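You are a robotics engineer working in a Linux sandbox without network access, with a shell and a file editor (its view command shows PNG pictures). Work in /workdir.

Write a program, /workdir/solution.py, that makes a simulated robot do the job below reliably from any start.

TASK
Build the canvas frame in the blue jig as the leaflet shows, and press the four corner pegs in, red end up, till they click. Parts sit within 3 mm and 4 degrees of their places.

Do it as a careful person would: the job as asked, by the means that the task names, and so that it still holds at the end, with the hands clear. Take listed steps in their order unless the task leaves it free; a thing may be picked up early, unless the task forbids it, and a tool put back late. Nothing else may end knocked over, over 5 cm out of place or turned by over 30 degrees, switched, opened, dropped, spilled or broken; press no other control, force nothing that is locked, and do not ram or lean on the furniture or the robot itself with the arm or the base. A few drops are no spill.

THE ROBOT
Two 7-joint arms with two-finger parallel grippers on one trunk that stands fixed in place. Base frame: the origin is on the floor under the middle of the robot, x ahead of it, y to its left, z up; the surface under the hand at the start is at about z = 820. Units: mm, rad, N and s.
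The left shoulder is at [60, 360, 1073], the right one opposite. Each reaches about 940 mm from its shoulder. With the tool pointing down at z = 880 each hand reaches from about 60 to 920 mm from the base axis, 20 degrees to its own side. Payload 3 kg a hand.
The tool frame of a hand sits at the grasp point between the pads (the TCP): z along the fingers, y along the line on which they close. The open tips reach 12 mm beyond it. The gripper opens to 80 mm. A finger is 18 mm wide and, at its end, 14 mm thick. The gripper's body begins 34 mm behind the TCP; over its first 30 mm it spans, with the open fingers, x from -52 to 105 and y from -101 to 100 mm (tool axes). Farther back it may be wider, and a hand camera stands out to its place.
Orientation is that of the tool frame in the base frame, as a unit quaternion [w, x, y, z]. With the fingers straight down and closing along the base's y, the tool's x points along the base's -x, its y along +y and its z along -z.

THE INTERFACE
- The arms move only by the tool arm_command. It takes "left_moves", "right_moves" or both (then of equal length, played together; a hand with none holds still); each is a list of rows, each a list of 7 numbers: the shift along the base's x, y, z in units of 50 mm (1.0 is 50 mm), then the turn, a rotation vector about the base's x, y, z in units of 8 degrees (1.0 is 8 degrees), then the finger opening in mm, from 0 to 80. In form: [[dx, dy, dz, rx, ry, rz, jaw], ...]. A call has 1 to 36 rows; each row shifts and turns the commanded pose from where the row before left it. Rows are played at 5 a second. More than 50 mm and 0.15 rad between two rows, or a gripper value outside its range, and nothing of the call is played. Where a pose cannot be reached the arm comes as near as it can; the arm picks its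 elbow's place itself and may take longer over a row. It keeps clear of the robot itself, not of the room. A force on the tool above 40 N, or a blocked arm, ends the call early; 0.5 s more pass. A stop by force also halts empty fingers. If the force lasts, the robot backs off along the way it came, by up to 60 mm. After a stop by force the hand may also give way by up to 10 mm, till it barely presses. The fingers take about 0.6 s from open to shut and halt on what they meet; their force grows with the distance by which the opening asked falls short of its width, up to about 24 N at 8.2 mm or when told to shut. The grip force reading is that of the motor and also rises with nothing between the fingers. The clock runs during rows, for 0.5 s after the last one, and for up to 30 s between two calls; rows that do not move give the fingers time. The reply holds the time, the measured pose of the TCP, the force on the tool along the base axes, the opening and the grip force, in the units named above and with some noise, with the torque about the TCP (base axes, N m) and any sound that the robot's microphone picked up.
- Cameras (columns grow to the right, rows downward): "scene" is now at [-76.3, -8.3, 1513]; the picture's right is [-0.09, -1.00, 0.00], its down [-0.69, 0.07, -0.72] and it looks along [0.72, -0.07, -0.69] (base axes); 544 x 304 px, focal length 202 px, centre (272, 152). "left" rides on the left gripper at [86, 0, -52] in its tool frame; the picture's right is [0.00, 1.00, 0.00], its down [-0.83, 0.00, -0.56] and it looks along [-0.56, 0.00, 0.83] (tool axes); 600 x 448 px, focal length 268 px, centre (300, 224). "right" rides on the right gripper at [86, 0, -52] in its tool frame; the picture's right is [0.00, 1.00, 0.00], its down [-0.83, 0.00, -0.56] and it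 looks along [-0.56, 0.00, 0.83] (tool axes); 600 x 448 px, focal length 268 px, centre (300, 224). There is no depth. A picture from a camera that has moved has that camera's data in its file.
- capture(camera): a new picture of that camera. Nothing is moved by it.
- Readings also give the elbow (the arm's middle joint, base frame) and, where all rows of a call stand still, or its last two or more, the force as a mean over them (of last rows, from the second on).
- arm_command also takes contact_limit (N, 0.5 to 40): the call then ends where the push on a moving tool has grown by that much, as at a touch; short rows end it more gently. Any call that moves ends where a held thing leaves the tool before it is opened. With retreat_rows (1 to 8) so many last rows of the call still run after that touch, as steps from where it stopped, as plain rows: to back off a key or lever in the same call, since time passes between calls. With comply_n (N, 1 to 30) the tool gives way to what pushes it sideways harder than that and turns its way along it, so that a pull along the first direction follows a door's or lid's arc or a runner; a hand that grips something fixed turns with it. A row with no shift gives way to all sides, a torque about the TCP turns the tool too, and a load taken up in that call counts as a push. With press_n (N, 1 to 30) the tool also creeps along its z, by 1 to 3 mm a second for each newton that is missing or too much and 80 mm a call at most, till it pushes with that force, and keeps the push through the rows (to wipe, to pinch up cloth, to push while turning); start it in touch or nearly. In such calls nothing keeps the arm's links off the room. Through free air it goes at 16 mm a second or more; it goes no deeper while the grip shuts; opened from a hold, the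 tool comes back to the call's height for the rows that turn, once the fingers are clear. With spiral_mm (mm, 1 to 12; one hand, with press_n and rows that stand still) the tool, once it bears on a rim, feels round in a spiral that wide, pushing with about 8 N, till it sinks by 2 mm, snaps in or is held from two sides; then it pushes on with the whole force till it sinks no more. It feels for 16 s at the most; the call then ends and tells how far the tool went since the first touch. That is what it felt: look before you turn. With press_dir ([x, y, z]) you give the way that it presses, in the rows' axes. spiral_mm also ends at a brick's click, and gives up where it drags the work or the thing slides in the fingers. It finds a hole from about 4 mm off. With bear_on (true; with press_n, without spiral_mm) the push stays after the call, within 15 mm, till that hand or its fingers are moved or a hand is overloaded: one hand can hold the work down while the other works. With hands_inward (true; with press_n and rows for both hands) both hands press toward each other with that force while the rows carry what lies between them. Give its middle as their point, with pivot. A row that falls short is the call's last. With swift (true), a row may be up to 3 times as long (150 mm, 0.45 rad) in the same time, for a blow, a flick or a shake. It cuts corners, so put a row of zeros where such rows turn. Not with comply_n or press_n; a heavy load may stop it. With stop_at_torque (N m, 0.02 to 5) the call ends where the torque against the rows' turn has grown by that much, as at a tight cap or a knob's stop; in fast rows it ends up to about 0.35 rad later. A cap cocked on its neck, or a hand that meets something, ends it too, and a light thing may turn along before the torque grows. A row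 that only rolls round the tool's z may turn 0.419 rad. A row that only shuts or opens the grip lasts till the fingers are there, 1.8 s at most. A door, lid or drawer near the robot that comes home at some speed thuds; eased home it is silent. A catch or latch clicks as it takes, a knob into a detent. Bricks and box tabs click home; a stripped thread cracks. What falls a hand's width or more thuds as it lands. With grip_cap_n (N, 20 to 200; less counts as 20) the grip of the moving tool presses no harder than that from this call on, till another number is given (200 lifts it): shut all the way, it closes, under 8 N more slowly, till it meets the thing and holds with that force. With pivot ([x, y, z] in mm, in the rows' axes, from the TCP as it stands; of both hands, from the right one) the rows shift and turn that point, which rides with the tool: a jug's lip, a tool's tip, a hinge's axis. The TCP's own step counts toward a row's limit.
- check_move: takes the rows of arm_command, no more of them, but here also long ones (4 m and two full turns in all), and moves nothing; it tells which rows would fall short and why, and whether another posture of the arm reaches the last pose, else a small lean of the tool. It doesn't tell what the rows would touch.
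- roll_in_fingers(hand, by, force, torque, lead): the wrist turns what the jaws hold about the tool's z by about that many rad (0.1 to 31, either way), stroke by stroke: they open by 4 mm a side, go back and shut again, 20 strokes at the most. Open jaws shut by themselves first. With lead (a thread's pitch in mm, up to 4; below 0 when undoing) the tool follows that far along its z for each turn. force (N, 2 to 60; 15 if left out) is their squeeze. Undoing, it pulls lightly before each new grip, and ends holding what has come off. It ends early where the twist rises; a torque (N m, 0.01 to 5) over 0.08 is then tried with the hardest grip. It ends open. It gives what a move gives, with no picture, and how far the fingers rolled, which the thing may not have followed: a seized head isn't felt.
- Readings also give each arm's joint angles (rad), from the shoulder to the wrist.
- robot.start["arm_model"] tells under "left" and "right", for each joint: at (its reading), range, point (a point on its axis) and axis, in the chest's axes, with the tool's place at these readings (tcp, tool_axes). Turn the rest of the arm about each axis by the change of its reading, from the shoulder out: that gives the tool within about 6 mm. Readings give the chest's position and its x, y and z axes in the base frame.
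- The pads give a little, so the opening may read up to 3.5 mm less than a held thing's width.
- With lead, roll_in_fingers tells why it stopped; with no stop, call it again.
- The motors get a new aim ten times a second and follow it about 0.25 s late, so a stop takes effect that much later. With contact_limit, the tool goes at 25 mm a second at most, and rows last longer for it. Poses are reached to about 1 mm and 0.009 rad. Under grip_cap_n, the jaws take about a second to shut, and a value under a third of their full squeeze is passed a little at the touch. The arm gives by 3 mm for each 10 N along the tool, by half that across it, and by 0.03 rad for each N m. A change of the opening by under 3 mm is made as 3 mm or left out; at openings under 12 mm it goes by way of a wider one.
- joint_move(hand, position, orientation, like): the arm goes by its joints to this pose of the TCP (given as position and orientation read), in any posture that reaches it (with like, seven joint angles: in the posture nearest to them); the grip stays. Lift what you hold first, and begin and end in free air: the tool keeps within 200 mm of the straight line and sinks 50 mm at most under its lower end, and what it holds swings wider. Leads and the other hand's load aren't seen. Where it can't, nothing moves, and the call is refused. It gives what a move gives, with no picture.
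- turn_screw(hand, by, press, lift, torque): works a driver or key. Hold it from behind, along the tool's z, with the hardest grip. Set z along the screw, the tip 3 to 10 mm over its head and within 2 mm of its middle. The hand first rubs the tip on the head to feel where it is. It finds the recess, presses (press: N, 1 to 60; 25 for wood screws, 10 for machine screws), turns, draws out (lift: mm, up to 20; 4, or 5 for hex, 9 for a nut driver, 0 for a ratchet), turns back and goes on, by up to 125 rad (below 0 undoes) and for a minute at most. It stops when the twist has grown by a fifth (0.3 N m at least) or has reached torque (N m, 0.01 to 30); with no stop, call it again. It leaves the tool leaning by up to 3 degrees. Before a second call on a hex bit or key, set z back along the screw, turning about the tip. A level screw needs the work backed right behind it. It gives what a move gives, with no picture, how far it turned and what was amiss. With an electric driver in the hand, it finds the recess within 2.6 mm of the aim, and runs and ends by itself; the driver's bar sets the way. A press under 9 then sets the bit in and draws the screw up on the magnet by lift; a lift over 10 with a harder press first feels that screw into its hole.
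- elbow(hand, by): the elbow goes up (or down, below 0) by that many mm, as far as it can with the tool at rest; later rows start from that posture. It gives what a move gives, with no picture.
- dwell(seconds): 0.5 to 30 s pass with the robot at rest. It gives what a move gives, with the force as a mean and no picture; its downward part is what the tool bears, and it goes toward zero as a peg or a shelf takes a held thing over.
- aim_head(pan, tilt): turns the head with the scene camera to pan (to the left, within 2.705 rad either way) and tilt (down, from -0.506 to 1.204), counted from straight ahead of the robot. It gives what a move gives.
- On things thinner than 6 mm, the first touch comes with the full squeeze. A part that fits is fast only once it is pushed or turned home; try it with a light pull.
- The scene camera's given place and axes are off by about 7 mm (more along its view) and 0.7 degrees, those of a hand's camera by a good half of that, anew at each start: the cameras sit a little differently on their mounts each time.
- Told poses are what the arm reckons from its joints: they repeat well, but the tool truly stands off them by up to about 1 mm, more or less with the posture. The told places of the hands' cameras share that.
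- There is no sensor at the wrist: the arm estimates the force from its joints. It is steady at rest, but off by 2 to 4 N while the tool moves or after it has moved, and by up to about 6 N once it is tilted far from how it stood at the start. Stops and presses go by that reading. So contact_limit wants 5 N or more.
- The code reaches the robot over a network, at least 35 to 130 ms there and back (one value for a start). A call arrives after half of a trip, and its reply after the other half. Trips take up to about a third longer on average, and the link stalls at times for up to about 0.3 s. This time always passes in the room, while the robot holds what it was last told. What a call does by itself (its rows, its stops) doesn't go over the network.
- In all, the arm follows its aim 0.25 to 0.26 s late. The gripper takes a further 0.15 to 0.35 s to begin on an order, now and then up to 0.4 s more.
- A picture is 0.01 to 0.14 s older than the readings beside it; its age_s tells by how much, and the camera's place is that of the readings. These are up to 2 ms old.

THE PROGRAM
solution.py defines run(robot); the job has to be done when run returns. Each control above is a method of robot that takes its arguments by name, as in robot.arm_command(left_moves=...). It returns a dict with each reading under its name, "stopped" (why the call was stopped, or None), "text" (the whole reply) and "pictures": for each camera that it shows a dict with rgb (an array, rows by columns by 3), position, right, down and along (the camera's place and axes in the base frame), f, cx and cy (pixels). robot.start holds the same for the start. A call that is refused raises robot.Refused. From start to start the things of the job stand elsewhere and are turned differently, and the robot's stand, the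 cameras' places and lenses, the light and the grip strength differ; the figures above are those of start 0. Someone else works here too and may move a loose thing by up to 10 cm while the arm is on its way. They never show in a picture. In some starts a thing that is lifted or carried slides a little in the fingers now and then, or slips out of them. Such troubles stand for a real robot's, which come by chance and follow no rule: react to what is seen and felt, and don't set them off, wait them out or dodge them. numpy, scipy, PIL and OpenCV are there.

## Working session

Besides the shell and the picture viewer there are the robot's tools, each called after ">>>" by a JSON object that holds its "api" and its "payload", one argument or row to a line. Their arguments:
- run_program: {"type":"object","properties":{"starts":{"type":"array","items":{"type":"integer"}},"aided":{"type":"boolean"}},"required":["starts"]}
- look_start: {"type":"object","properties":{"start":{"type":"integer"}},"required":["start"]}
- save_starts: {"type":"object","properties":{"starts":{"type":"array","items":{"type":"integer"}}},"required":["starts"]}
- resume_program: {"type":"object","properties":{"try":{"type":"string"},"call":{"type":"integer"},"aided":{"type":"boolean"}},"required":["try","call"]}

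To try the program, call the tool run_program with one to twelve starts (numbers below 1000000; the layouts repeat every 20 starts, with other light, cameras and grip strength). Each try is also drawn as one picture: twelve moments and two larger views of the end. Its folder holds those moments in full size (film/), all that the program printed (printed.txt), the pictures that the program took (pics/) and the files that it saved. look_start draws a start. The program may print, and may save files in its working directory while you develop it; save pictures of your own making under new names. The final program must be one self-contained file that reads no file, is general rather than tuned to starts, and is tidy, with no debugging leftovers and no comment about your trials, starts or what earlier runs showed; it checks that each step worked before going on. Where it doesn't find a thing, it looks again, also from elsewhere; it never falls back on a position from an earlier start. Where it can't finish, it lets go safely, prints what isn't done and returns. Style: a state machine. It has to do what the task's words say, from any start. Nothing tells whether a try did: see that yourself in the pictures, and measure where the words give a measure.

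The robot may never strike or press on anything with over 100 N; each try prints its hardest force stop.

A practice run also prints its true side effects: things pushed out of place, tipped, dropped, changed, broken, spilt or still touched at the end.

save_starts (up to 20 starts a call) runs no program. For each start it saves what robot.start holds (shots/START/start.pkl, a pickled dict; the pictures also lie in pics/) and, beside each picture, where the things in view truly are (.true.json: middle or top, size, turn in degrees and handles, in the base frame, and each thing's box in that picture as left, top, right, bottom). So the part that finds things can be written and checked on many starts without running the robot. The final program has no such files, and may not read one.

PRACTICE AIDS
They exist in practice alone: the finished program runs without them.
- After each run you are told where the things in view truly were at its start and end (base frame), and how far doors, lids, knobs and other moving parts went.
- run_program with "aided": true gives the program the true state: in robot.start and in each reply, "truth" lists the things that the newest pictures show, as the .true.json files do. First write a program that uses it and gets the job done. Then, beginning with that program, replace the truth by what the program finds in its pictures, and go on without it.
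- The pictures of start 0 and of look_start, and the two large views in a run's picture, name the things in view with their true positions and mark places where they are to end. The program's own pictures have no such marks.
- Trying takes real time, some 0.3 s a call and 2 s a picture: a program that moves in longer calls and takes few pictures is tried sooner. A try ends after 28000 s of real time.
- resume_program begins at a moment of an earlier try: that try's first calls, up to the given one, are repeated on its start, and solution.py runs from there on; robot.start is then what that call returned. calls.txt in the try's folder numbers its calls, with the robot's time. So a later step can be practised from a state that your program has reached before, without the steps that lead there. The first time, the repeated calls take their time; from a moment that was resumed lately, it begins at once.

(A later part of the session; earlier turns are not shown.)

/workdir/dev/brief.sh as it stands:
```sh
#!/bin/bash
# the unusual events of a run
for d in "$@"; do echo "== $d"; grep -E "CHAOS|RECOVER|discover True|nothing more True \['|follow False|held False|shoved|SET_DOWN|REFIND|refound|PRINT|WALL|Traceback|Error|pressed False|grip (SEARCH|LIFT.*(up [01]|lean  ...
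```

```bash
cd /workdir; dev/brief.sh runs/029_*; grep gauged runs/029_*/out.txt | cut -c1-200
```

```text
== runs/029_start40
[230]   grip LIFT [ 0.  0. 13.] up 2 w 12.0 10.8 yaw 0 lean 16
[364]    call 224 heard: snap stopped in row 9 (left hand): the force on the tool passed its limit a
[424]   END lo[-74   0  11]y-90t0 sh[  0 104  11]y0t0 lo[74  0 11]y-90t0 sh[   0 -104   11]y0t0 cr[-1 -1 11]y0t0 pe[ 74 103  16]y-88t3 pe[  74 -104   16]y-90t1
[429] PRINT The frame is built and pegged.
[429] WALL 02:09:36 946 cpu 33 {'capture': 116, 'arm_command': 794}
== runs/029_start41
[194] REFIND_FRAME right short bar r #124 pic45
[196]   refound [570.9 -49.8 850.9] -0.2691241169547129 ['far long bar', 'near long bar', 'cross brace', 'left short bar']
[416]   follow False peg [-73.8 103.8  13.8] y-0.0 t0.0 m0.27 | pe[-74 103  15]y-90t2
[418]   END lo[-74   0  10]y-90t0 sh[  0 104  10]y0t0 lo[74  0 10]y-90t0 sh[   0 -104   10]y0t0 cr[ 0  0 10]y0t0 pe[-74 103  15]y-90t2 pe[ 74 104  15]y-90t0 pe[  74 -104 
[450] PRINT The frame is built and pegged.
[450] WALL 02:10:30 947 cpu 30 {'capture': 120, 'arm_command': 796}
== runs/029_start42
[430]   END lo[-74   0  10]y-90t0 sh[  0 104  10]y0t0 lo[74  0 10]y-90t0 sh[   0 -104   10]y0t0 cr[ 0  0 10]y-1t0 pe[-74 105  15]y-90t1 pe[ 74 104  15]y-90t0 pe[ -74 -104
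[436] PRINT The frame is built and pegged.
[436] WALL 02:10:26 901 cpu 34 {'capture': 114, 'arm_command': 753}
== runs/029_start43
[206] REFIND_FRAME right short bar r #125 pic46
[209]   refound [571.  -99.9 850.5] -0.032068572234777076 ['far long bar', 'near long bar', 'cross brace', 'left short bar']
[449]   END lo[-74   0  10]y-90t0 sh[ -1 104  10]y0t0 lo[74  0 10]y-90t0 sh[   0 -104   10]y0t0 cr[ 0  0 10]y0t0 pe[ 74 104  16]y-90t1 pe[ -74 -104   16]y-90t0 pe[  74 -1
[455] PRINT The frame is built and pegged.
[455] WALL 02:09:37 1031 cpu 30 {'capture': 129, 'arm_command': 870}
== runs/029_start44
[172] RECOVER left short bar r #102 pic37
[179]   discover True short [  -2.2 -130.8   10.2] y28.2 t9.0 m0.86 | sh[  -2 -132   11]y27t9
[202]   grip LIFT [-15.   0.   7.] up 2 w 32.0 31.3 yaw 28 lean 8
[478]   END lo[-74   0  10]y-90t0 sh[  0 104  10]y0t0 lo[74  0 10]y-90t0 sh[   0 -104   10]y0t0 cr[ 0  0 10]y0t0 pe[-74 104  15]y-90t1 pe[ 74 104  15]y-90t0 pe[ -74 -104 
[484] PRINT The frame is built and pegged.
[484] WALL 02:09:31 1041 cpu 51 {'capture': 131, 'arm_command': 858, 'dwell': 2}
== runs/029_start45
[320] RECOVER far left peg l #208 pic70
[328]   discover True peg [ 38.9 278.6   0.1] y-105.4 t90.0 m0.69 | pe[ 39 278   0]y168t90
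[338]   grip LIFT [8. 0. 0.] up 0 w 28.0 27.0 yaw -15 lean 0
[339]   held False m0.03 [0. 0. 0.] [0. 0. 0.] w 27.0 | err[-0.   0.4 -0.3] t90
[345] SET_DOWN far left peg l #224 pic75
[345]   held False m-0.00 [0. 0. 0.] [0. 0. 0.] w 27.0 | err[ 0.3  0.5 -1. ] t90
[365]   grip LIFT [11.  0.  6.] up 0 w 12.0 10.3 yaw 2 lean 40
[372] SET_DOWN far left peg l #240 pic80
[498]   END lo[-74   0   9]y-90t0 sh[  1 104   9]y0t0 lo[74  0  9]y-90t0 sh[   0 -104    9]y0t0 cr[0 0 9]y0t0 pe[-73 104  14]y-90t1 pe[ 75 104  14]y-168t0 pe[ -74 -104   
[504] PRINT The frame is built and pegged.
[504] WALL 02:09:36 1137 cpu 37 {'capture': 127, 'arm_command': 968, 'dwell': 2}
runs/029_start40/out.txt:[254]   gauged PRESS False [-0.7  0.  -0. ] | pe[  75 -105   23]y-90t1
runs/029_start40/out.txt:[269]   gauged CHOOSE True [-0.4  0.1  0. ] | pe[  75 -104   16]y-90t2
runs/029_start40/out.txt:[310]   gauged PRESS False [0.2 0.6 0. ] | pe[ -74 -104   23]y-90t0
runs/029_start40/out.txt:[323]   gauged CHOOSE True [-0.   0.8  0. ] | pe[ -74 -105   16]y-90t1
runs/029_start40/out.txt:[360]   gauged PRESS False [ 0.5 -0.2  0. ] | pe[ 73 104  23]y-88t2
runs/029_start40/out.txt:[373]   gauged CHOOSE True [-0.3  0.3  0. ] | pe[ 74 103  16]y-88t3
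runs/029_start40/out.txt:[406]   gauged PRESS False [0.4 0.3 0. ] | pe[-75 104  23]y-90t2
runs/029_start40/out.txt:[420]   gauged CHOOSE True [-0.3  0.4  0. ] | pe[-74 103  16]y-90t1
runs/029_start41/out.txt:[247]   gauged PRESS False [0.4 0.  0. ] | pe[  73 -103   22]y-90t1
runs/029_start41/out.txt:[263]   gauged CHOOSE True [0.2 0.4 0. ] | pe[  74 -104   15]y-90t1
runs/029_start41/out.txt:[302]   gauged PRESS False [0.3 0.6 0. ] | pe[ -75 -104   22]y-90t1
runs/029_start41/out.txt:[316]   gauged CHOOSE True [-0.   0.9  0. ] | pe[ -74 -105   15]y-90t1
runs/029_start41/out.txt:[351]   gauged PRESS False [ 0.3 -0.1  0. ] | pe[ 73 104  22]y-90t2
runs/029_start41/out.txt:[366]   gauged CHOOSE True [-0.6 -0.1  0. ] | pe[ 74 104  15]y-90t0
runs/029_start41/out.txt:[400]   gauged PRESS False [ 0.1 -0.1  0. ] | pe[-75 104  22]y-90t0
runs/029_start41/out.txt:[414]   gauged CHOOSE True [-0.2  0.2  0. ] | pe[-74 103  15]y-90t2
runs/029_start41/out.txt:[423]   gauged PRESS False [-0.3  0.4  0. ] | pe[-74 103  15]y-90t2
runs/029_start41/out.txt:[444]   gauged CHOOSE True [0.1 0.4 0. ] | pe[-74 103  15]y-90t1
runs/029_start42/out.txt:[248]   gauged PRESS False [ 0.2  0.4 -0. ] | pe[  74 -104   22]y-89t0
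runs/029_start42/out.txt:[262]   gauged CHOOSE True [0.4 0.5 0. ] | pe[  74 -104   15]y-89t1
runs/029_start42/out.txt:[299]   gauged PRESS False [0.8 0.4 0. ] | pe[ -75 -104   22]y-90t2
runs/029_start42/out.txt:[313]   gauged CHOOSE True [0.1 0.7 0. ] | pe[ -74 -104   15]y-90t1
runs/029_start42/out.txt:[349]   gauged PRESS False [-0.3  0.1  0. ] | pe[ 74 103  22]y-90t0
runs/029_start42/out.txt:[364]   gauged CHOOSE True [-0.4  0.1  0. ] | pe[ 74 103  15]y-90t0
runs/029_start42/out.txt:[399]   gauged PRESS False [-0.3  0.8  0. ] | pe[-74 104  22]y-90t0
runs/029_start42/out.txt:[413]   gauged STRAIGHTEN True [-0.6  1.   0. ] | pe[-74 104  15]y-90t1
runs/029_start42/out.txt:[427]   gauged CHOOSE True [-0.5 -0.2  0. ] | pe[-74 105  15]y-90t1
runs/029_start43/out.txt:[272]   gauged PRESS False [-0.5  0.2  0. ] | pe[  74 -104   22]y-90t1
runs/029_start43/out.txt:[286]   gauged CHOOSE True [0.1 0.2 0. ] | pe[  74 -104   16]y-90t0
runs/029_start43/out.txt:[324]   gauged PRESS False [0.1 0.3 0. ] | pe[ -75 -105   22]y-90t1
runs/029_start43/out.txt:[338]   gauged CHOOSE True [0.2 0.5 0. ] | pe[ -74 -104   16]y-90t0
runs/029_start43/out.txt:[378]   gauged PRESS False [0.1 0.  0. ] | pe[ 74 104  22]y-90t1
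runs/029_start43/out.txt:[394]   gauged CHOOSE True [-0.2  0.   0. ] | pe[ 74 104  16]y-90t1
runs/029_start43/out.txt:[430]   gauged PRESS False [ 0.2 -0.2  0. ] | pe[-75 104  22]y-90t1
runs/029_start43/out.txt:[445]   gauged CHOOSE True [-0.4  0.3  0. ] | pe[-74 103  16]y-90t1
runs/029_start44/out.txt:[289]   gauged STRAIGHTEN False [-0.3 -1.   0. ] | pe[  74 -104   22]y-90t1
runs/029_start44/out.txt:[303]   gauged PRESS False [ 0.1 -0.2  0. ] | pe[  74 -104   22]y-90t3
runs/029_start44/out.txt:[318]   gauged CHOOSE True [-0.3 -0.9  0. ] | pe[  74 -104   15]y-90t1
runs/029_start44/out.txt:[355]   gauged PRESS False [ 0.1 -0.9  0. ] | pe[ -74 -104   22]y-90t1
runs/029_start44/out.txt:[369]   gauged CHOOSE True [ 0.4 -0.6  0. ] | pe[ -74 -104   15]y-90t0
runs/029_start44/out.txt:[408]   gauged PRESS False [-0.4 -0.2  0. ] | pe[ 74 104  22]y-90t0
runs/029_start44/out.txt:[424]   gauged CHOOSE True [-0.4 -0.3  0. ] | pe[ 74 104  15]y-90t0
runs/029_start44/out.txt:[459]   gauged PRESS False [ 0.1 -0.   0. ] | pe[-75 104  22]y-90t1
runs/029_start44/out.txt:[473]   gauged CHOOSE True [-0.1  0.3  0. ] | pe[-74 104  15]y-90t1
runs/029_start45/out.txt:[240]   gauged PRESS False [ 0.1  0.5 -0. ] | pe[  74 -104   21]y-90t1
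runs/029_start45/out.txt:[254]   gauged CHOOSE True [-0.3  0.1  0. ] | pe[  75 -104   14]y-90t1
runs/029_start45/out.txt:[289]   gauged PRESS False [0.7 0.3 0. ] | pe[ -75 -104   21]y-90t1
runs/029_start45/out.txt:[302]   gauged CHOOSE True [-0.1  0.2  0. ] | pe[ -74 -103   14]y-90t2
runs/029_start45/out.txt:[412]   gauged PRESS False [0.2 0.2 0. ] | pe[ 74 104  21]y-168t1
runs/029_start45/out.txt:[426]   gauged CHOOSE True [-0.2 -0.2  0. ] | pe[ 75 104  14]y-168t0
runs/029_start45/out.txt:[467]   gauged STRAIGHTEN False [-2.   1.4  0. ] | pe[-72 103  19]y-90t4
runs/029_start45/out.txt:[480]   gauged PRESS False [-0.6  0.3  0. ] | pe[-73 104  19]y-90t2
runs/029_start45/out.txt:[494]   gauged CHOOSE True [0.2 0.9 0. ] | pe[-73 104  14]y-90t1
```

```bash
cd /workdir; sed -n '/^\[35[0-9]\]/,/^\[375\]/p' runs/029_start40/out.txt | cut -c1-200 | head -40; echo; grep -n -B12 -A8 REFIND runs/029_start41/out.txt | cut -c1-200; grep -n -B8 -A8 REFIND runs/029_start43/out.txt | cut -c1-200; grep -E "^ ?22[2-5]" runs/029_start40/calls.txt | cut -c1-400
```

```text
[353]   follow True peg [ 74.8 103.7  19.4] y-0.0 t0.0 m0.86 | pe[ 73 104  23]y-88t2
[353] GAUGE far left peg l #217 pic73
[360]   follow True peg [ 73.8 103.6  20.6] y-0.0 t0.0 m0.82 | pe[ 73 104  23]y-88t2
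[360]   gauged PRESS False [ 0.5 -0.2  0. ] | pe[ 73 104  23]y-88t2
[360] PRESS far left peg l #221 pic75
[364]    call 224 heard: snap stopped in row 9 (left hand): the force on the tool passed its limit a
[366]   pressed True peg [ 74.4 103.5  16.3] y-0.1 t0.0 | pe[ 74 103  16]y-88t3
[366] GAUGE far left peg l #225 pic75
[373]   follow True peg [ 74.6 102.9  13.8] y-0.0 t0.0 m0.81 | pe[ 74 103  16]y-88t3
[373]   gauged CHOOSE True [-0.3  0.3  0. ] | pe[ 74 103  16]y-88t3
[373] APPROACH near left peg l #230 pic77
[376]   follow True peg [ 81.2 345.    7.1] y-0.0 t0.0 m0.79 | pe[ 80 345  10]y-90t0
[378]   follow True peg [ 81.8 344.9   6.5] y-0.0 t0.0 m0.79 | pe[ 80 345  10]y-90t0
[378] GRASP near left peg l #234 pic79
[384]   grip LIFT [ 0.  0. 13.] up 2 w 12.0 10.8 yaw 0 lean 0
[384] LIFT near left peg l #237 pic79
[385]   held True m0.70 [ 0.1 -0.1 -1.1] [ 0.1  0.  -0. ] w 10.8 | err[ 1.8  0.2 -1.9] t0
[385] CARRY near left peg l #239 pic80
[392]   carried peg [-73.  103.9  41.3] y-0.2 t0.4 aside False yaw 0 lean 0
[392] INSERT near left peg l #240 pic80
[392]   held True m0.69 [ 0.1 -0.1 -0. ] [0.  0.2 0. ] w 10.8 | err[ 1.7 -0.5 -2.3] t0
[392]   sight miss [ -0.9  -0.6 -20.2] [ 0.3 -0.5  0.2] goal [-74.  103.3  21.1]
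[394]   held True m0.73 [ 0.3 -0.1 -0.1] [0.  0.4 0. ] w 10.8 | err[ 1.6  0.2 -2.4] t0
[394]   sight miss [  0.2  -0.1 -15. ] [-0.1 -0.4  0.2] goal [-74.  103.4  21.2]
[398]   lowered [-73.4 103.5  20.3] miss [-0.6 -0.1 -2.1] [-0.1  0.2  0.3] F [0.8, 0.7, 0.1] | pe[-75 104  23]y-90t2
[398] RELEASE near left peg l #245 pic82
[401]   follow True peg [-73.1 103.8  18.8] y-0.0 t0.0 m0.86 | pe[-75 104  23]y-90t2
[401] GAUGE near left peg l #248 pic83
[406]   follow True peg [-74.6 103.8  20.6] y-0.0 t0.0 m0.86 | pe[-75 104  23]y-90t2
[406]   gauged PRESS False [0.4 0.3 0. ] | pe[-75 104  23]y-90t2
[406] PRESS near left peg l #252 pic85
[411]    call 255 heard: snap
[413]   pressed True peg [-74.2 104.   15.9] y-0.1 t0.0 | pe[-74 103  16]y-90t1
[413] GAUGE near left peg l #256 pic85
[420]   follow True peg [-73.9 103.6  13.7] y-0.0 t0.0 m0.86 | pe[-74 103  16]y-90t1
[420]   gauged CHOOSE True [-0.3  0.4  0. ] | pe[-74 103  16]y-90t1
[420] INSPECT  l #261 pic87
[422]   follow True peg [ -74.  -105.1   13.2] y-0.0 t0.0 m0.89 | pe[ -74 -105   16]y-90t1
[422]   follow True peg [-74.1 103.8  14. ] y-0.0 t0.0 m0.89 | pe[-74 103  16]y-90t1
[424]   follow True peg [  74.7 -104.9   13.9] y-0.0 t0.0 m0.84 | pe[  74 -104   16]y-90t1

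85-[174]   follow True short [ -0.2 104.2   8.8] y0.6 t0.2 m0.92 | sh[  0 104  11]y0t0
86-[174] APPROACH right short bar r #113 pic41
87-[178]   follow True short [   0.2 -339.4    3. ] y0.2 t0.9 m0.95 | sh[   0 -340    5]y0t0
88-[179]   follow True short [   0.  -339.3    2.8] y0.2 t0.1 m0.88 | sh[   0 -340    5]y0t0
89-[179] GRASP right short bar r #117 pic43
90-[185]   grip LIFT [-15.   0.   7.] up 2 w 32.0 31.5 yaw 0 lean 1
91-[185] LIFT right short bar r #120 pic43
92-[186]   held True m0.74 [ 0.3 -0.1 -0.4] [-0.3  0.1  0.2] w 31.5 | err[-0.3  0.7 -2.2] t0
93-[186] CARRY right short bar r #122 pic44
94-[194]   carried short [   0.7 -104.6   36.6] y0.7 t0.2 aside False yaw 1 lean 0
95-[194] INSERT right short bar r #123 pic44
96-[194]   held True m0.83 [ 0.   0.1 -0. ] [ 0.  -0.1 -0. ] w 31.5 | err[-0.6  0.7 -2. ] t0
97:[194] REFIND_FRAME right short bar r #124 pic45
98-[196]   refound [570.9 -49.8 850.9] -0.2691241169547129 ['far long bar', 'near long bar', 'cross brace', 'left short bar']
99-[196] CARRY right short bar r #126 pic46
100-[198]   carried short [  -0.2 -104.   123.4] y0.1 t0.2 aside False yaw 0 lean 0
101-[198] INSERT right short bar r #127 pic46
102-[198]   held True m0.77 [ 0.1 -0.   0.4] [-0.   0.2  0. ] w 31.5 | err[-0.4  1.1 -2.1] t0
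103-[198]   sight miss [  -0.3    0.1 -114.5] [-0.  -0.4  0.4] goal [  -0.5 -104.     8.4]
104-[203]   held True m0.84 [ 0.1  0.1 -0. ] [ 0.2 -0.1 -0. ] w 31.5 | err[-0.5  0.6 -2. ] t1
105-[203]   sight miss [ -0.5  -0.2 -12.7] [ 0.2  0.7 -0.1] goal [  -0.9 -103.7    8.3]
91-[191] GRASP right short bar r #118 pic44
92-[197]   grip LIFT [-15.   0.   7.] up 2 w 32.0 31.3 yaw 0 lean 0
93-[197] LIFT right short bar r #121 pic44
94-[199]   held True m0.73 [-0.5  0.1  0.2] [0.2 0.1 0.3] w 31.3 | err[-0.2  0.6 -1.7] t0
95-[199] CARRY right short bar r #123 pic45
96-[206]   carried short [  -0.3 -104.1   36.3] y0.1 t0.3 aside False yaw 0 lean 0
97-[206] INSERT right short bar r #124 pic45
98-[206]   held True m0.81 [ 0.1  0.1 -0.5] [ 0.2 -0.4 -0.1] w 31.3 | err[-0.1 -0.  -0.5] t1
99:[206] REFIND_FRAME right short bar r #125 pic46
100-[209]   refound [571.  -99.9 850.5] -0.032068572234777076 ['far long bar', 'near long bar', 'cross brace', 'left short bar']
101-[209] CARRY right short bar r #127 pic47
102-[211]   carried short [   0.1 -103.9  123.7] y0.5 t0.7 aside False yaw 1 lean 0
103-[211] INSERT right short bar r #128 pic47
104-[211]   held True m0.84 [0.1 0.1 0. ] [ 0.   0.1 -0.1] w 31.3 | err[ 0.1  0.2 -1.5] t0
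105-[211]   sight miss [  -0.    -0.7 -114.1] [ 0.4 -0.  -0.4] goal [   0.1 -104.6    8.9]
106-[216]   held True m0.94 [ 0.1  0.  -0.5] [ 0.1 -0.4 -0. ] w 31.3 | err[ 0.1 -0.2 -0.9] t1
107-[216]   sight miss [ -0.2  -0.1 -13.9] [-0.1  0.2  0.3] goal [  -0.1 -104.4    8.8]
222 361.0 s arm_command
223 362.2 s arm_command
224 364.4 s arm_command
225 365.6 s arm_command
```

```bash
cd /workdir; cat src/c_arm.py src/d_scene.py; cat dev/j2.py
```

```text
# -------------------------------------------------------------------- arms

DOWN = np.diag([-1.0, 1.0, -1.0])   # fingers down, camera on the robot's side
TIP = 12.0                          # the fingertips beyond the TCP
WRIST = 207.0                       # the wrist behind the TCP
REACH = 795.0                       # from the shoulder to the wrist


def hand_points(opening):
    """Points on the fingers, under the hand's body and round the wrist, in the tool's axes."""
    w = opening / 2
    pad = grid(span(9, 4.5), w + np.linspace(0, 14, 4), np.linspace(-8, TIP, 5))
    stem = grid(span(9, 9), w + np.array([8, 16, 24]), (-28, -18))
    palm = grid(np.linspace(-52, 105, 12), span(101, 13), (-34,))
    fingers = np.vstack([pad, stem])
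    return np.vstack([fingers, fingers * (1, -1, 1), palm, arc(0, -WRIST, 25, 12)[:, :3]])


class Arm:
    """One arm, with its gripper and its camera."""

    def __init__(self, robot, side):
        self.robot, self.side = robot, side
        self.outward = 1.0 if side == "left" else -1.0
        self.reading = robot.start
        self.opening = 80.0
        chest = Pose(robot.start["chest position"], np.array(robot.start["chest axes"]).T)
        self.shoulder = chest(robot.start["arm_model"][side]["point"][0])
        self.rest = Pose(self.shoulder + (370, 110 * self.outward, -30), DOWN)
        picture = robot.capture(camera=side)["pictures"][side]
        offset = picture["position"] - self.tool.t
        self.mount = Body(None, Pose([offset @ picture[k] for k in ("right", "down", "along")]),
                          MOUNT_DOUBT)

    @property
    def tool(self):
        w, x, y, z = self.reading[self.side + "_orientation"]
        return Pose(self.reading[self.side + "_position"],
                    Rotation.from_quat([x, y, z, w]).as_matrix())

    @property
    def width(self):
        return self.reading[self.side + "_gripper_width"]

    def stretch(self, point, along=-UP):
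        """How far out the wrist is when the fingers point along a direction at a point."""
        return np.linalg.norm((point - WRIST * along - self.shoulder)[:2])

    def heading(self, tool):
        """A tool pose's yaw, counted the way that the wrist has to turn to get there."""
        return ((tool.yaw * self.outward + 240) % 360 - 240) * self.outward

    def can_take(self, tool):
        """Whether the arm reaches a tool pose and its wrist bends and turns that far."""
        lean, yaw = angle_between(tool.R[:, 2], -UP), self.heading(tool) * self.outward
        turns = -190 < yaw < 70 if lean < 25 else lean < 56 and abs(yaw) < 45
        return turns and self.stretch(tool.t, tool.R[:, 2]) <= REACH

    def blend(self, start, end, share):
        """The tool pose so far along the way from start to end."""
        spin = self.heading(end) - self.heading(start)
        lean = rotation_vector(turn(z=-spin) @ end.R @ start.R.T)
        return Pose(start.t + share * (end.t - start.t),
                    turn(z=share * spin) @ turn(*share * lean) @ start.R)

    def play(self, goals=(), speed=200.0, still=2, **options):
        """Takes the tool through poses in straight lines; True if nothing stopped it."""
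        rows, poses = [], [self.tool, *goals]
        for start, end in zip(poses, goals):
            shift, spin = end.t - start.t, rotation_vector(end.R @ start.R.T)
            count = int(np.ceil(max(np.linalg.norm(shift) * 5 / speed, np.linalg.norm(spin) / 7)))
            rows += [np.r_[shift / 50, spin / 8] / max(count, 1)] * count
        rows = [row.tolist() + [self.opening] for row in rows + [np.zeros(6)] * still]
        for k in range(0, len(rows), 36):
            moves = {self.side + "_moves": rows[k:k + 36]}
            self.reading = self.robot.arm_command(**moves, **options)
            if self.reading["stopped"]:
                return False
        return True

    def move(self, *goals, **options):
        """Goes through tool poses and makes good any miss of the last; True if it got there."""
        for way in (goals, goals[-1:], goals[-1:]):
            if not self.play(way, **options):
                return False
            if np.linalg.norm(self.tool.t - way[-1].t) < 2.0 and self.tool.angle_to(way[-1]) < 1.2:
                return True
        return False

    def feel(self, goal, force):
        """Goes gently toward a tool pose till the push has grown by force."""
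        self.play([goal], 15.0, contact_limit=force)

    def set_opening(self, opening):
        self.opening = float(opening)
        if not self.play(still=4, grip_cap_n=200):
            self.play(still=4)

    def wait(self, seconds):
        self.reading = self.robot.dwell(seconds=seconds)

    def look(self):
        picture = self.robot.capture(camera=self.side)["pictures"][self.side]
        return View(picture, self.tool, self.width, self.mount)


# ------------------------------------------------------------------- scene

STOCK = {LONG: 2, BRACE: 1, SHORT: 2, PEG: 4}
SURE = 0.45                         # the evidence for a thing where it was expected,
FAIRLY_SURE = 0.56                  # where a close look finds it,
VERY_SURE = 0.62                    # and where a glance does
PROUD = 7.0                         # a peg in its hole before it is pressed, above its seat
SEATED_DOUBT = (0.4, 0.4, 0.15, 0.1, 0.1, 0.2)
FOUND_DOUBT = (4, 4, 2, 5, 5, 4)
UPRIGHT = np.eye(3)
ON_SIDE = turn(x=90)                # a bar with its y up
UPSIDE_DOWN = turn(x=180)
LYING = turn(z=180) @ turn(y=-90)   # a peg with its x up and its red end away from the robot


def level_seeds(centre, reach, step, heights, yaws):
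    """Level poses all round a point."""
    seeds = grid(span(reach[0], step), span(reach[1], step), heights, yaws)
    turns = Rotation.from_rotvec(seeds[:, 3:] * UP, degrees=True).as_matrix()
    return seeds[:, :3] + (centre[0], centre[1], 0), turns


def twists_within(limits, steps):
    return grid(*[span(limit, step) for limit, step in zip(limits, steps)])


def same_looking(shape, pose):
    """The poses, with the same side up, in which a shape looks as it does in this one."""
    step = 360 if pose.tilt > 45 else 10 if shape.round else 180
    return [pose @ Pose(R=turn(z=a)) for a in range(0, 360, step)]


def peg_seeds(view, heights, tilt):
    """Poses of pegs that would show as the red spots of a view."""
    rays, eye = view.red_spots(40), view.pose.t
    rays = rays[rays[:, 2] < -0.1]
    spots = (eye + rays[:, None] * ((heights - eye[2]) / rays[:, 2:])[..., None]).reshape(-1, 3)
    turns = [turn(z=yaw) @ turn(y=tilt) for yaw in range(0, 360, 20 if tilt else 360)]
    anchors = (13, 4, -5) if tilt else (13,)
    positions = [spots - anchor * R[:, 2] for R in turns for anchor in anchors]
    return np.vstack(positions), np.repeat(turns, len(anchors) * len(spots), axis=0)


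def evidence(body, views, screens=()):
    """How well the pictures bear a body out, from 0 to 1."""
    if body.shape.round:
        return likeness(body.shape, views, body.pose.t[None], body.pose.R[None], 1.5)[0]
    return support(body, views, screens)


def fits(shape, poses, views, doubt, prior=None, screens=(), judge=evidence):
    """Fits the shape from each of the poses; gives merits and bodies, the best first."""
    found = []
    for pose in poses:
        body = Body(shape, prior or pose, doubt)
        body.pose = pose
        adjust([body], views, [body], screens, reaches=(4, 2.5, 1.5, 1.5))
        surprise = np.linalg.norm(body.prior.twist_to(body.pose) / body.doubt)
        found.append((judge(body, views, screens) - 0.01 * surprise, body))
    return sorted(found, key=lambda fit: -fit[0])


def slid(best, views, screens):
    """Likely poses with the same long edges as a bar's best fits: slid along or rolled over."""
    bars, poses = [], []
    for merit, bar in best:
        if merit > 0.25 and all(np.linalg.norm(bar.pose.t - other.pose.t) > 5 for other in bars):
            bars.append(bar)
    for bar in bars[:3]:
        trials = [bar.pose.nudged((x, 0, 0, roll, 0, 0)) for x in span(42, 2) for roll in (0, 180)]
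        trials.sort(key=lambda pose: -support(Body(bar.shape, pose), views, screens))
        poses += trials[:4]
    return poses


class Slot:
    """A place in the frame, in the jig's axes, and the part that has been put there."""

    def __init__(self, name, shape, x, y, yaw=0.0):
        self.name, self.shape = name, shape
        self.pose = Pose((x, y, shape.half[2]), turn(z=yaw))
        self.part = None
        self.done = self.pressed = False
        self.tries = self.regrips = self.nudges = 0


class Scene:
    """What is known of the jig, the board under it, the peg rack and the parts."""

    def __init__(self):
        self.jig = self.board = self.rack = None
        self.parts = []
        self.slots = [   # in the leaflet's order
            Slot("far long bar", LONG, 74, 0, 90), Slot("near long bar", LONG, -74, 0, 90),
            Slot("cross brace", BRACE, 0, 0),
            Slot("left short bar", SHORT, 0, 104), Slot("right short bar", SHORT, 0, -104),
            Slot("far right peg", PEG, 74, -104), Slot("near right peg", PEG, -74, -104),
            Slot("far left peg", PEG, 74, 104), Slot("near left peg", PEG, -74, 104)]

    @property
    def floor(self):
        return self.jig.pose.t[2]

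    def placed(self):
        return [slot.part for slot in self.slots if slot.part]

    def loose(self):
        return [part for part in self.parts if part not in self.placed()]

    def besides(self, part):
        bodies = [self.board, self.jig, self.rack] + self.parts
        return [body for body in bodies if body and body is not part]

    def missing(self):
        shapes = [part.shape for part in self.parts]
        return [shape for shape, count in STOCK.items() if shapes.count(shape) < count]

    def forget(self, part):
        self.parts = [other for other in self.parts if other is not part]
        for slot in self.slots:
            if slot.part is part:
                slot.part, slot.done, slot.pressed = None, False, False

    def gaps(self, points, ignored=None):
        """How far points lie from the table and from what is known to be on it."""
        gaps = [body.distance(points) for body in self.besides(ignored)]
        return np.min(gaps + [points[:, 2] - self.floor + TABLE], axis=0)

    # The jig

    def find_jig(self, views, surface):
        """Looks for the jig in pictures from cameras that are not calibrated yet."""
        best, heights = SURE, surface + np.array([20, 40])
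        for view in views:
            seeds = level_seeds(view.tool.t, (240, 400), 8, heights, span(44, 4))
            for pose in search(JIG, [view], seeds, np.array([4, 4, 6, 0, 0, 2]), 3):
                merit = likeness(JIG, [view], pose.t[None], pose.R[None], 1.5)[0]
                if merit > best:
                    best, self.jig = merit, Body(JIG, pose, (10, 10, 10, 0.05, 0.05, 2))
                    self.board = Body(BOARD, pose)
        return self.jig is not None

    def calibrate(self, views, earlier):
        """Finds the jig's pose and the camera's mount together; True if they fit the views."""
        jig = self.jig
        for view in views:
            seeds = offspring(jig.pose, twists_within((24, 24, 20, 0, 0, 0), (3, 3, 4, 1, 1, 1)))
            poses = search(JIG, [view], seeds, np.array([2, 2, 2, 0.5, 0.5, 0.5]), 3)
            for _, seen in fits(JIG, poses, [view], (3, 3, 3, 1, 1, 1))[:1]:
                view.sway.pose = view.pose.inverse() @ jig.pose @ seen.pose.inverse() @ view.pose
        every = earlier + views
        free = [jig, *{view.mount for view in every}, *(view.sway for view in every)]
        adjust([jig], every, free, reaches=(2, 2))
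        for view in views:
            view.sway.pose = Pose()
        adjust([jig], every, free, reaches=(2.5, 2, 1.5, 1.5))
        self.board.pose = jig.pose
        return all(support(jig, [view]) > SURE for view in views)

    def register(self, view):
        """Corrects a view's sway and the seated bars by the frame; False if that has moved."""
        bars = [part for part in self.placed() if not part.shape.round]
        for bar in bars:
            bar.expect(bar.pose, SEATED_DOUBT)
        others = [part for part in self.parts if part not in bars]
        adjust([self.jig] + bars, [view], [view.sway] + bars, others, reaches=(3, 2, 1.5))
        return not any(self.belied(body, view) for body in [self.jig] + bars)

    def belied(self, body, view):
        """Whether a view should show a good deal of a body, and does not."""
        borne = Match(body, view, self.besides(body), 2.0).borne
        return len(borne) > (160 if body is self.jig else 80) and borne.mean() < 0.25

    def refind_frame(self, view):
        """Finds the jig again, and forgets those parts of the frame that are no longer in it."""
        jig, view.sway.pose = self.jig, Pose()
        seeds = offspring(jig.pose, twists_within((110, 110, 0, 0, 0, 30), (5, 5, 1, 1, 1, 3)))
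        poses = [jig.pose] + search(JIG, [view], seeds, np.array([3, 3, 0, 0, 0, 2]), 3)
        _, seen = fits(JIG, poses, [view], (3, 3, 0.3, 0.05, 0.05, 2))[0]
        shift = seen.pose @ jig.pose.inverse()
        for body in [jig] + self.placed():
            body.pose = shift @ body.pose
        self.register(view)
        for part in self.placed():
            if self.belied(part, view):
                self.forget(part)

    # The parts

    def settle(self, part):
        """Evens out the pose of a part by how it must rest; what is on its side has x or y up."""
        pose = part.pose
        if not part.shape.round:
            part.pose = pose @ Pose(R=turn(z=180 * (pose.R[2, 1] < -0.5)))
            return
        if pose.tilt < 10:
            part.pose = level = Pose(pose((0, 0, 10)) - 10 * UP)
        else:
            part.pose = Pose(pose.t, facing(pose.t, pose.R, pose.t + UP))
            level = Pose(pose.t, turn(z=part.pose.yaw) @ turn(y=-90))
        column = level.t - span(4, 0.25)[:, None] * UP
        sunk = self.gaps(column - np.abs(level.R[2]) @ PEG.half * UP, part) < 0
        if sunk.any() and not sunk[0] and part.pose.angle_to(level) < 20:
            part.pose = Pose(column[sunk.argmax() - 1], level.R)

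    def follow(self, part, views, doubt=(4, 4, 2, 2, 2, 3)):
        """Refits a part near where it was thought to be; False if it is not there.

        The doubt is in the room's axes. A peg that lies is tried both ways round.
        """
        shape, others, found = part.shape, self.besides(part), []
        lying = shape.round and part.pose.tilt > 60
        shift, spin = np.reshape(doubt, (2, 3)) @ np.abs(part.pose.R)
        doubt = np.r_[shift, 2 * spin if lying else spin]
        limits = np.r_[2 * doubt[:3], doubt[3:] * (np.abs(part.pose.R[2]) > 0.8)]
        limits[5] *= not shape.round
        for flip in (0, 180) if lying else (0,):
            prior = part.pose @ Pose(R=turn(x=flip))
            seeds = offspring(prior, twists_within(limits, [2] * 6))
            poses = [prior] + search(shape, views, seeds, doubt / 2, 2, 3.0)
            found += fits(shape, poses, views, doubt, prior, others)
        _, seen = max(found, key=lambda fit: fit[0])
        if evidence(seen, views[-1:], others) < SURE:
            return False
        part.pose = seen.pose
        self.settle(part)
        return True

    def footing(self, feet, play):
        """Which of these places have a surface or a hole for a peg to stand on or in."""
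        solid = np.minimum(self.board.distance(feet), self.jig.distance(feet))
        return (self.gaps(feet) < play) & (solid > -play)

    def possible(self, body):
        """Whether a part could be there: not behind the board, borne, and not inside another."""
        if self.board.pose.local(body.pose.t)[0] > BOARD.half[0]:
            return False
        crowded = any(np.linalg.norm(part.pose.t - body.pose.t) < 10 for part in self.parts)
        if body.shape.round and crowded:
            return False
        if body.shape.round and body.pose.tilt < 25:
            return self.footing(body.pose([(0, 0, -PEG.half[2])]), 6)[0]
        gap = self.gaps(body.points()).min()
        swallowed = any(body.distance(part.points()).min() < -4 for part in self.loose())
        return -3.5 < gap < (6 if body.shape.round else 3.5) and not swallowed

    def candidates(self, shape, views, spot, tilt, thorough):
        """Poses round a spot in which a shape may lie, so far tilted."""
        if shape.round:
            t, R = peg_seeds(views[-1], self.floor + np.arange(-TABLE + 5, 55, 3), tilt)
            keep = np.linalg.norm((t - spot)[:, :2], axis=1) < 200
            if not tilt:
                keep &= self.footing(t - PEG.half[2] * UP, 3.5)
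            scatter = (2, 2, 2, 10, 10, 0) if tilt else (2, 2, 0.7, 2, 2, 0)
            return search(shape, views, (t[keep], R[keep]), np.array(scatter), 10, 3.0)
        if not thorough:
            rests, scatter = [-FLOOR], (3, 3, 1, 0, 0, 2)
        elif tilt:
            rests, scatter = [-FLOOR, 4, 18], (3, 3, 3, 4, 3, 3)
        else:
            rests, scatter = [-FLOOR, 0, 6, 12, 19], (3, 3, 4, 10, 4, 2)
        heights = self.floor + np.array(rests) + np.abs(turn(x=tilt)[2]) @ shape.half
        t, R = level_seeds(spot, (130, 150), 5, heights, np.arange(0, 360 if tilt else 180, 4))
        return search(shape, views, (t, R @ turn(x=tilt)), np.array(scatter), 10)

    def discover(self, views, spot, thorough):
        """Looks round a spot for missing parts; True if it found any.

        If thorough, it looks for tilted ones too, but prefers those that lie flat.
        It takes one peg at a time, as two that it finds together may be the same.
        """
        known, found, needed = self.besides(None), [], FAIRLY_SURE if thorough else VERY_SURE
        for shape in self.missing():
            alike = [body for body in known if body.shape.round or not shape.round]
            rest = [view.without(alike) for view in views]
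            poses = [pose for tilt in ((0, 45, 90) if thorough else (0,))
                     for pose in self.candidates(shape, rest, spot, tilt, thorough)]
            best = fits(shape, poses, rest, FOUND_DOUBT, None, known)
            if thorough and not shape.round:
                best = [((merit + support(bar, rest, known)) / 2, bar) for merit, bar in
                        fits(shape, slid(best, views, known), views, FOUND_DOUBT, None, known)]
            found += best
        found.sort(key=lambda fit: 0.06 * (10 < fit[1].pose.tilt % 90 < 80) - fit[0])
        for merit, body in found:
            if merit >= needed and body.shape in self.missing() and self.possible(body):
                self.parts.append(body)
                self.settle(body)
                if body.shape.round:
                    break
        return len(self.besides(None)) > len(known)

    def take_stock(self, views, spot, thorough):
        """Checks on the loose parts that the views show, and looks there for missing ones."""
        for part in self.loose():
            near = np.linalg.norm((part.pose.t - spot)[:2]) < 160
            shown = min(view.shows(part.points()).mean() for view in views)
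            if near and shown > 0.6 and not self.follow(part, views):
                self.forget(part)
        while self.discover(views, spot, thorough):
            pass
        pegs = [part.pose.t for part in self.parts if part.shape is PEG]
        if len(pegs) > 2 and not self.rack:
            middle = Pose(np.median(pegs, axis=0), self.board.pose.R)
            self.rack = Body(RACK, middle.at_height(self.floor))

    # The frame

    def misfit(self, slot, part):
        """A part's offset from a slot in the jig's axes, and the angle between them."""
        pose = self.jig.pose.inverse() @ part.pose
        if slot.shape.round:
            return pose.t - slot.pose.t, pose.tilt
        return pose.t - slot.pose.t, min(map(slot.pose.angle_to, same_looking(slot.shape, pose)))

    def sits_in(self, slot, part):
        """Whether a bar is seated in the slot, or a peg stands in its hole."""
        if part.shape is not slot.shape:
            return False
        offset, angle = self.misfit(slot, part)
        if slot.shape.round:
            return np.linalg.norm(offset[:2]) < 6 and offset[2] < 12 and angle < 12
        return np.linalg.norm(offset) < 2.6 and angle < 2.2

    def aim(self, slot):
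        """Where a slot's part has to go, given how the parts under it really lie."""
        pose = self.jig.pose @ slot.pose
        if slot.shape is LONG:
            return pose
        far, near = (s.part.pose for s in self.slots[:2])
        if slot.shape is PEG:
            bar = far if slot.pose.t[0] > 0 else near
            hole = bar((104 * np.sign(bar.local(pose.t)[0]), 0, 0))
            return Pose(hole, pose.R).at_height(pose.t[2] + PROUD)
        y, leftward = slot.pose.t[1], self.jig.pose.R[:, 1]
        laps = [bar.t + (y + 0.5 * np.sign(y)) * bar.R[:, 0] * np.sign(bar.R[:, 0] @ leftward)
                for bar in (far, near)]
        middle, way = (laps[0] + laps[1]) / 2, laps[0] - laps[1]
        return Pose(middle, turn(z=np.degrees(np.arctan2(way[1], way[0])))).at_height(pose.t[2])
from lib import *
L=rawlog(sys.argv[1]); idx=list(map(int,sys.argv[2:]))
ims=[]
for i in idx:
    l=L[i]
    print(i,[(t['name'][:7],t['centre'],t['yaw'],t['tilt']) for t in l['truth'] if t['name'] in KIND or 'jig' in t['name']])
    ims.append(label(np.ascontiguousarray(l['pic']['rgb'][::-1,::-1]),i))
mont(ims,2)
```

```bash
cd /workdir/dev; PYTHONPATH=. python3 j2.py 029_start41 44 46 47 48 | cut -c1-100; cat lib.py | head -80; cat debug2.py
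```

```text
import pickle,sys,time,glob,os
for f in sorted(glob.glob('/workdir/src/[a-e]_*.py')): exec(compile(open(f).read(),f,'exec'))
np.set_printoptions(suppress=True,linewidth=200,precision=2)
def draw(view,bodies,s=2,screens=(),shade=True):
    im=cv2.resize((255*(view.rgb/255.)**.7*(0.6+0.4*view.clear[...,None] if shade else 1)).astype(np.uint8),None,fx=s,fy=s,interpolation=cv2.INTER_CUBIC)
    for b in bodies:
        m=Match(b,view,list(bodies)+list(screens),2.0)
        for (u,v),w,o in zip((view.project(b.pose(m.local))+.5)*s-.5,m.weights,m.offsets):
            cv2.circle(im,(int(round(u)),int(round(v))),1,(0,255,0) if w>.3 and abs(o)<.9 else (255,0,255),-1)
    return np.ascontiguousarray(im[::-1,::-1])
def crop(view,point,r=40,s=4,bodies=(),screens=()):
    im=draw(view,bodies,s,screens)[::-1,::-1]
    im=np.pad(im,((r*s,r*s),(r*s,r*s),(0,0)))
    u,v=np.rint(view.project(np.array([point]))[0]).astype(int).clip(0,[599,447])*s
    return np.ascontiguousarray(im[v:v+2*r*s,u:u+2*r*s][::-1,::-1])
def label(im,t):
    cv2.putText(im,str(t),(3,14),cv2.FONT_HERSHEY_SIMPLEX,.5,(255,255,255),1); return im
def mont(ims,cols,out='/workdir/view/m.png'):
    h=max(i.shape[0] for i in ims); w=max(i.shape[1] for i in ims)
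    ims=[np.pad(i,((0,h-i.shape[0]),(0,w-i.shape[1]),(0,0))) for i in ims]
    while len(ims)%cols: ims.append(np.zeros_like(ims[0]))
    cv2.imwrite(out,np.vstack([np.hstack(ims[i:i+cols]) for i in range(0,len(ims),cols)])[:,:,::-1])
def rawlog(run): return pickle.load(open(glob.glob(f'/workdir/runs/{run}*/log.pkl')[0],'rb'))
def mkview(l,mount=None):
    if mount is None: mount=Body(None,Pose(*l['mount']),None)
    return View(l['pic'],Pose(*l['tool']),l['opening'],mount)
def jig_truth(L):
    for l in L:
        for t in l['truth']:
            if 'jig' in t['name']: return np.array(t['centre'])*[1,1,0]+[0,0,852]
KIND={'long frame bar':LONG,'short frame bar':SHORT,'cross brace':BRACE,'corner peg':PEG}
def true_bodies(l,dz=-1.3):
    return [Body(KIND[t['name']],Pose(np.array(t['centre'])+[0,0,dz],turn(z=t['yaw']))) for t in l['truth'] if t['name'] in KIND]
def load(run):
    """log with calibrated mounts filled in, and the jig"""
    L=rawlog(run); c=glob.glob(f'/workdir/runs/{run}*/')[0]+'cal.pkl'
    if not os.path.exists(c):
        sc=Scene(); sc.jig=Body(JIG,Pose(jig_truth(L)),(10,10,10,.05,.05,2)); sc.board=Body(BOARD,sc.jig.pose); earlier=[]; M={}
        for h in ('right','left'):
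            ls=[l for l in L if l['hand']==h and l['tag'].startswith('cal')]
            if not run.startswith('008'): ls=ls[:5]
            m=Body(None,Pose(*ls[0]['mount']),MOUNT_DOUBT); vs=[mkview(l,m) for l in ls]
            sc.calibrate(vs,earlier); earlier+=vs; M[h]=(m.pose.t,m.pose.R)
        pickle.dump((M,(sc.jig.pose.t,sc.jig.pose.R)),open(c,'wb'))
    M,j=pickle.load(open(c,'rb'))
    if run.startswith('008'):
        for l in L: l['mount']=M[l['hand']]
    return L,Body(JIG,Pose(*j),(1,1,1,.05,.05,.3))
R8=['008_start0','008_start3','008_start5','008_start11','008_start15','008_start19']
def _rel(job, p): return np.round(p - (job.scene.jig.pose.t if job.scene.jig else 0), 1)
def _true(job, shape=None, near=None):
    key = {'long bar': 'long', 'short bar': 'short', 'cross brace': 'brace', 'peg': 'peg'}
    T = [t for t in _NOW['truth'] if any(k in t['name'] for k in ([key[shape.name]] if shape else key.values())) and 'rack' not in t['name']]
    if near is not None: T = sorted(T, key=lambda t: np.linalg.norm(np.array(t['centre']) - near))[:1]
    return ' '.join(f"{t['name'].split()[0 if 'peg' not in t['name'] else 1][:2]}{_rel(job, np.array(t['centre'])).round().astype(int)}y{t['yaw']:.0f}t{t['tilt']}" for t in T)
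def _true_held(j, view):
    key = {'long bar': 'long', 'short bar': 'short', 'cross brace': 'brace', 'peg': 'corner peg'}[j.part.shape.name]
    T = sorted([t for t in _NOW['truth'] if key in t['name']], key=lambda t: np.linalg.norm(np.array(t['centre']) - view.tool.t))[:1]
    return ' '.join(f"err{(j.part.pose.t - t['centre'])} t{t['tilt']}" for t in T)
_JOB = []
def _wrap(cls, name, after):
    f = getattr(cls, name)
    def g(self, *a, **k):
        r = f(self, *a, **k); after(self, r, *a, **k); return r
    setattr(cls, name, g)
for _s in State:
    if _s is State.END: continue
    def _mk(name, f):
        def g(self):
            _NOW['state'] = name
            if name != 'choose': note(name.upper(), self.slot.name if self.slot else '', self.arm.side[0] if self.arm else '', f"#{_NOW.get('n')} pic{len(_LOG)}")
            return f(self)
        return g
    setattr(Job, _s.name.lower(), _mk(_s.name.lower(), getattr(Job, _s.name.lower())))
def _desc(b): return f"{b.shape.name[:5]} {_rel(_JOB[0], b.pose.t)} y{b.pose.yaw:.1f} t{b.pose.tilt:.1f}"
_fits = fits; _ALL = []
def fits(*a, **k):
    r = _fits(*a, **k); _ALL.extend(r); _NOW['merit'] = r[0][0] if r else 0; return r
_wrap(Scene, 'follow', lambda s, r, part, views, *a: note('  follow', r, _desc(part), f"m{_NOW['merit']:.2f}", '|', _true(_JOB[0], part.shape, part.pose.t)))
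_disc = Scene.discover
def _discover(s, views, spot, th):
    _ALL.clear(); r = _disc(s, views, spot, th)
    for m, b in _ALL:
        if b in s.parts: note('  discover', th, _desc(b), f"m{m:.2f}", '|', _true(_JOB[0], b.shape, b.pose.t))
    if not r:
        rest = sorted([f for f in _ALL if f[0] > .4], key=lambda f: -f[0])[:2]
        note('  nothing more', th, [x.name[:2] for x in s.missing()], *[f"{_desc(b)} m{m:.2f} {s.possible(b)}" for m, b in rest])
    return r
Scene.discover = _discover
_wrap(Scene, 'calibrate', lambda s, r, views, e: note('  calib', r, s.jig.pose.t, round(s.jig.pose.yaw, 2), np.round([support(s.jig, [v]) for v in views], 2).tolist()))
_wrap(Job, 'see_held', lambda j, r, view: note('  held', r, f"m{_NOW['merit']:.2f}", (j.held @ j.grip.hold).t, rotation_vector(j.held.R @ j.grip.hold.R), 'w', j.arm.width, '|', _true_held(j, view)))
_wrap(Job, 'sight', lambda j, r: note('  sight miss', (r.t - j.part.pose.t), rotation_vector(r.R @ j.part.pose.R.T), 'goal', _rel(j, r.t)))
_wrap(Job, 'lower', lambda j, r, pose, f: note('  lowered', _rel(j, r.t), 'miss', pose.t - r.t, rotation_vector(pose.R @ r.R.T), 'F', j.arm.reading[j.arm.side + '_force'], '|', _true(j, j.part.shape, r.t)))
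_wrap(Job, 'gauge', lambda j, r: note('  gauged', r.name, j.slot.pressed, j.lean, '|', _true(j, PEG, j.arm.tool.t)))
_wrap(Job, 'press', lambda j, r: note('  pressed', j.slot.pressed, _desc(j.slot.part) if j.slot.part else None, '|', _true(j, PEG, j.arm.tool.t)))
_wrap(Job, 'inspect', lambda j, r: note('  END', _true(j)))
_wrap(Job, 'search', lambda j, r: note('  ALL', _true(j)))
_wrap(Job, 'grasp', lambda j, r: note('  grip', r.name, j.grip.hold.t, 'up', int(np.abs(j.grip.rest[2]).argmax() * np.sign(j.grip.rest[2].sum())), 'w', j.grip.width, j.arm.width, 'yaw', round(j.arm.tool.yaw), 'lean', round(180 - j.arm.tool.tilt)))
_wrap(Job, 'carry', lambda j, r: note('  carried', _desc(j.part), 'aside', j.aside is not None and _rel(j, j.aside.t), 'yaw', round(j.arm.tool.yaw), 'lean', round(180 - j.arm.tool.tilt)))
_wrap(Job, 'shove', lambda j, r: note('  shoved', len(j.push.shifts), _desc(j.push.thing), j.push.shifts[-1], 'at', _rel(j, j.push.tool.t)))
_wrap(Scene, 'refind_frame', lambda s, r, v: note('  refound', s.jig.pose.t, s.jig.pose.yaw, [x.name for x in s.slots if x.part]))
_print = print
def print(*a): note('PRINT', *a); _print(*a)
def run(robot):
    job = Job(_Spy(robot)); _JOB.append(job)
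    try: job.run()
    except Exception:
        import traceback; note(traceback.format_exc()); raise
    finally: _save()Traceback (most recent call last):
  File "/workdir/dev/j2.py", line 1, in <module>
    from lib import *
  File "/workdir/dev/lib.py", line 2, in <module>
    for f in sorted(glob.glob('/workdir/src/[a-e]_*.py')): exec(compile(open(f).read(),f,'exec'))
                                                           ~~~~^^^^^^^^^^^^^^^^^^^^^^^^^^^^^^^^^^
  File "/workdir/src/a_geometry.py", line 12, in <module>
    import cv2
ModuleNotFoundError: No module named 'cv2'
```

View /workdir/view/m.png

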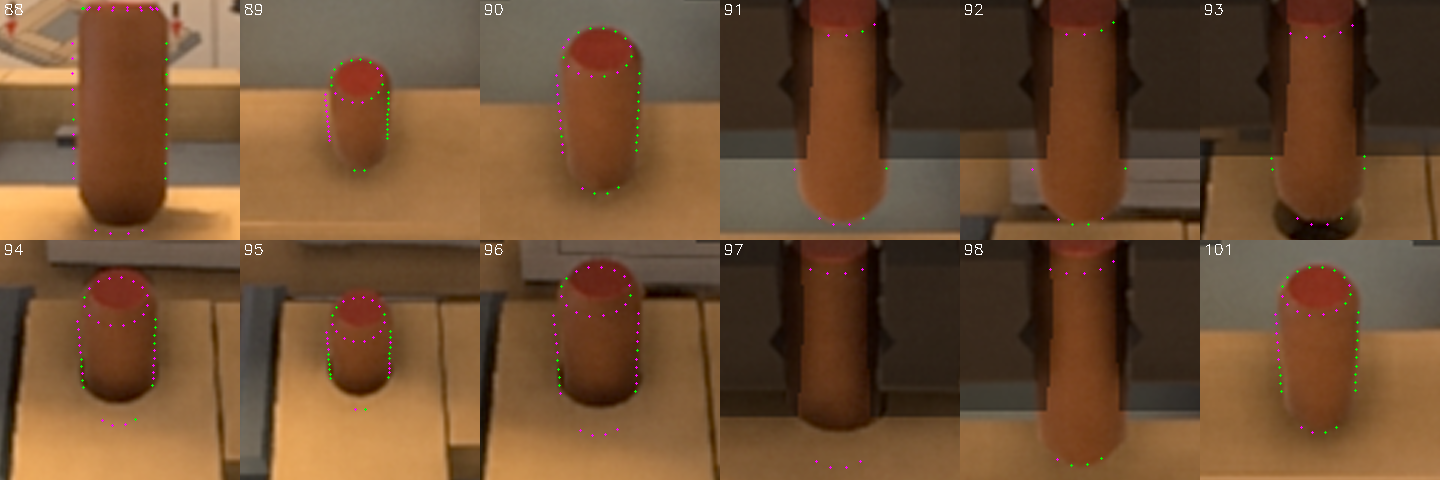

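```bash
cd /workdir/dev; python3 j2.py 029_start41 44 46 47 48 | cut -c1-100
```

```text
44 [('squarin', [571.0, -50.0, 855.0], -90.0, 0), ('long fr', [497.0, -50.0, 861.0], -90.0, 0), ('sh
46 [('squarin', [571.0, -50.0, 855.0], -90.0, 0), ('long fr', [497.0, -50.0, 861.0], -90.0, 0), ('sh
47 [('squarin', [571.0, -50.0, 855.0], -90.0, 0), ('long fr', [497.0, -50.0, 861.0], -90.0, 0), ('sh
48 [('squarin', [571.0, -50.0, 855.0], -90.0, 0), ('long fr', [497.0, -50.0, 861.0], -90.0, 0), ('sh
```

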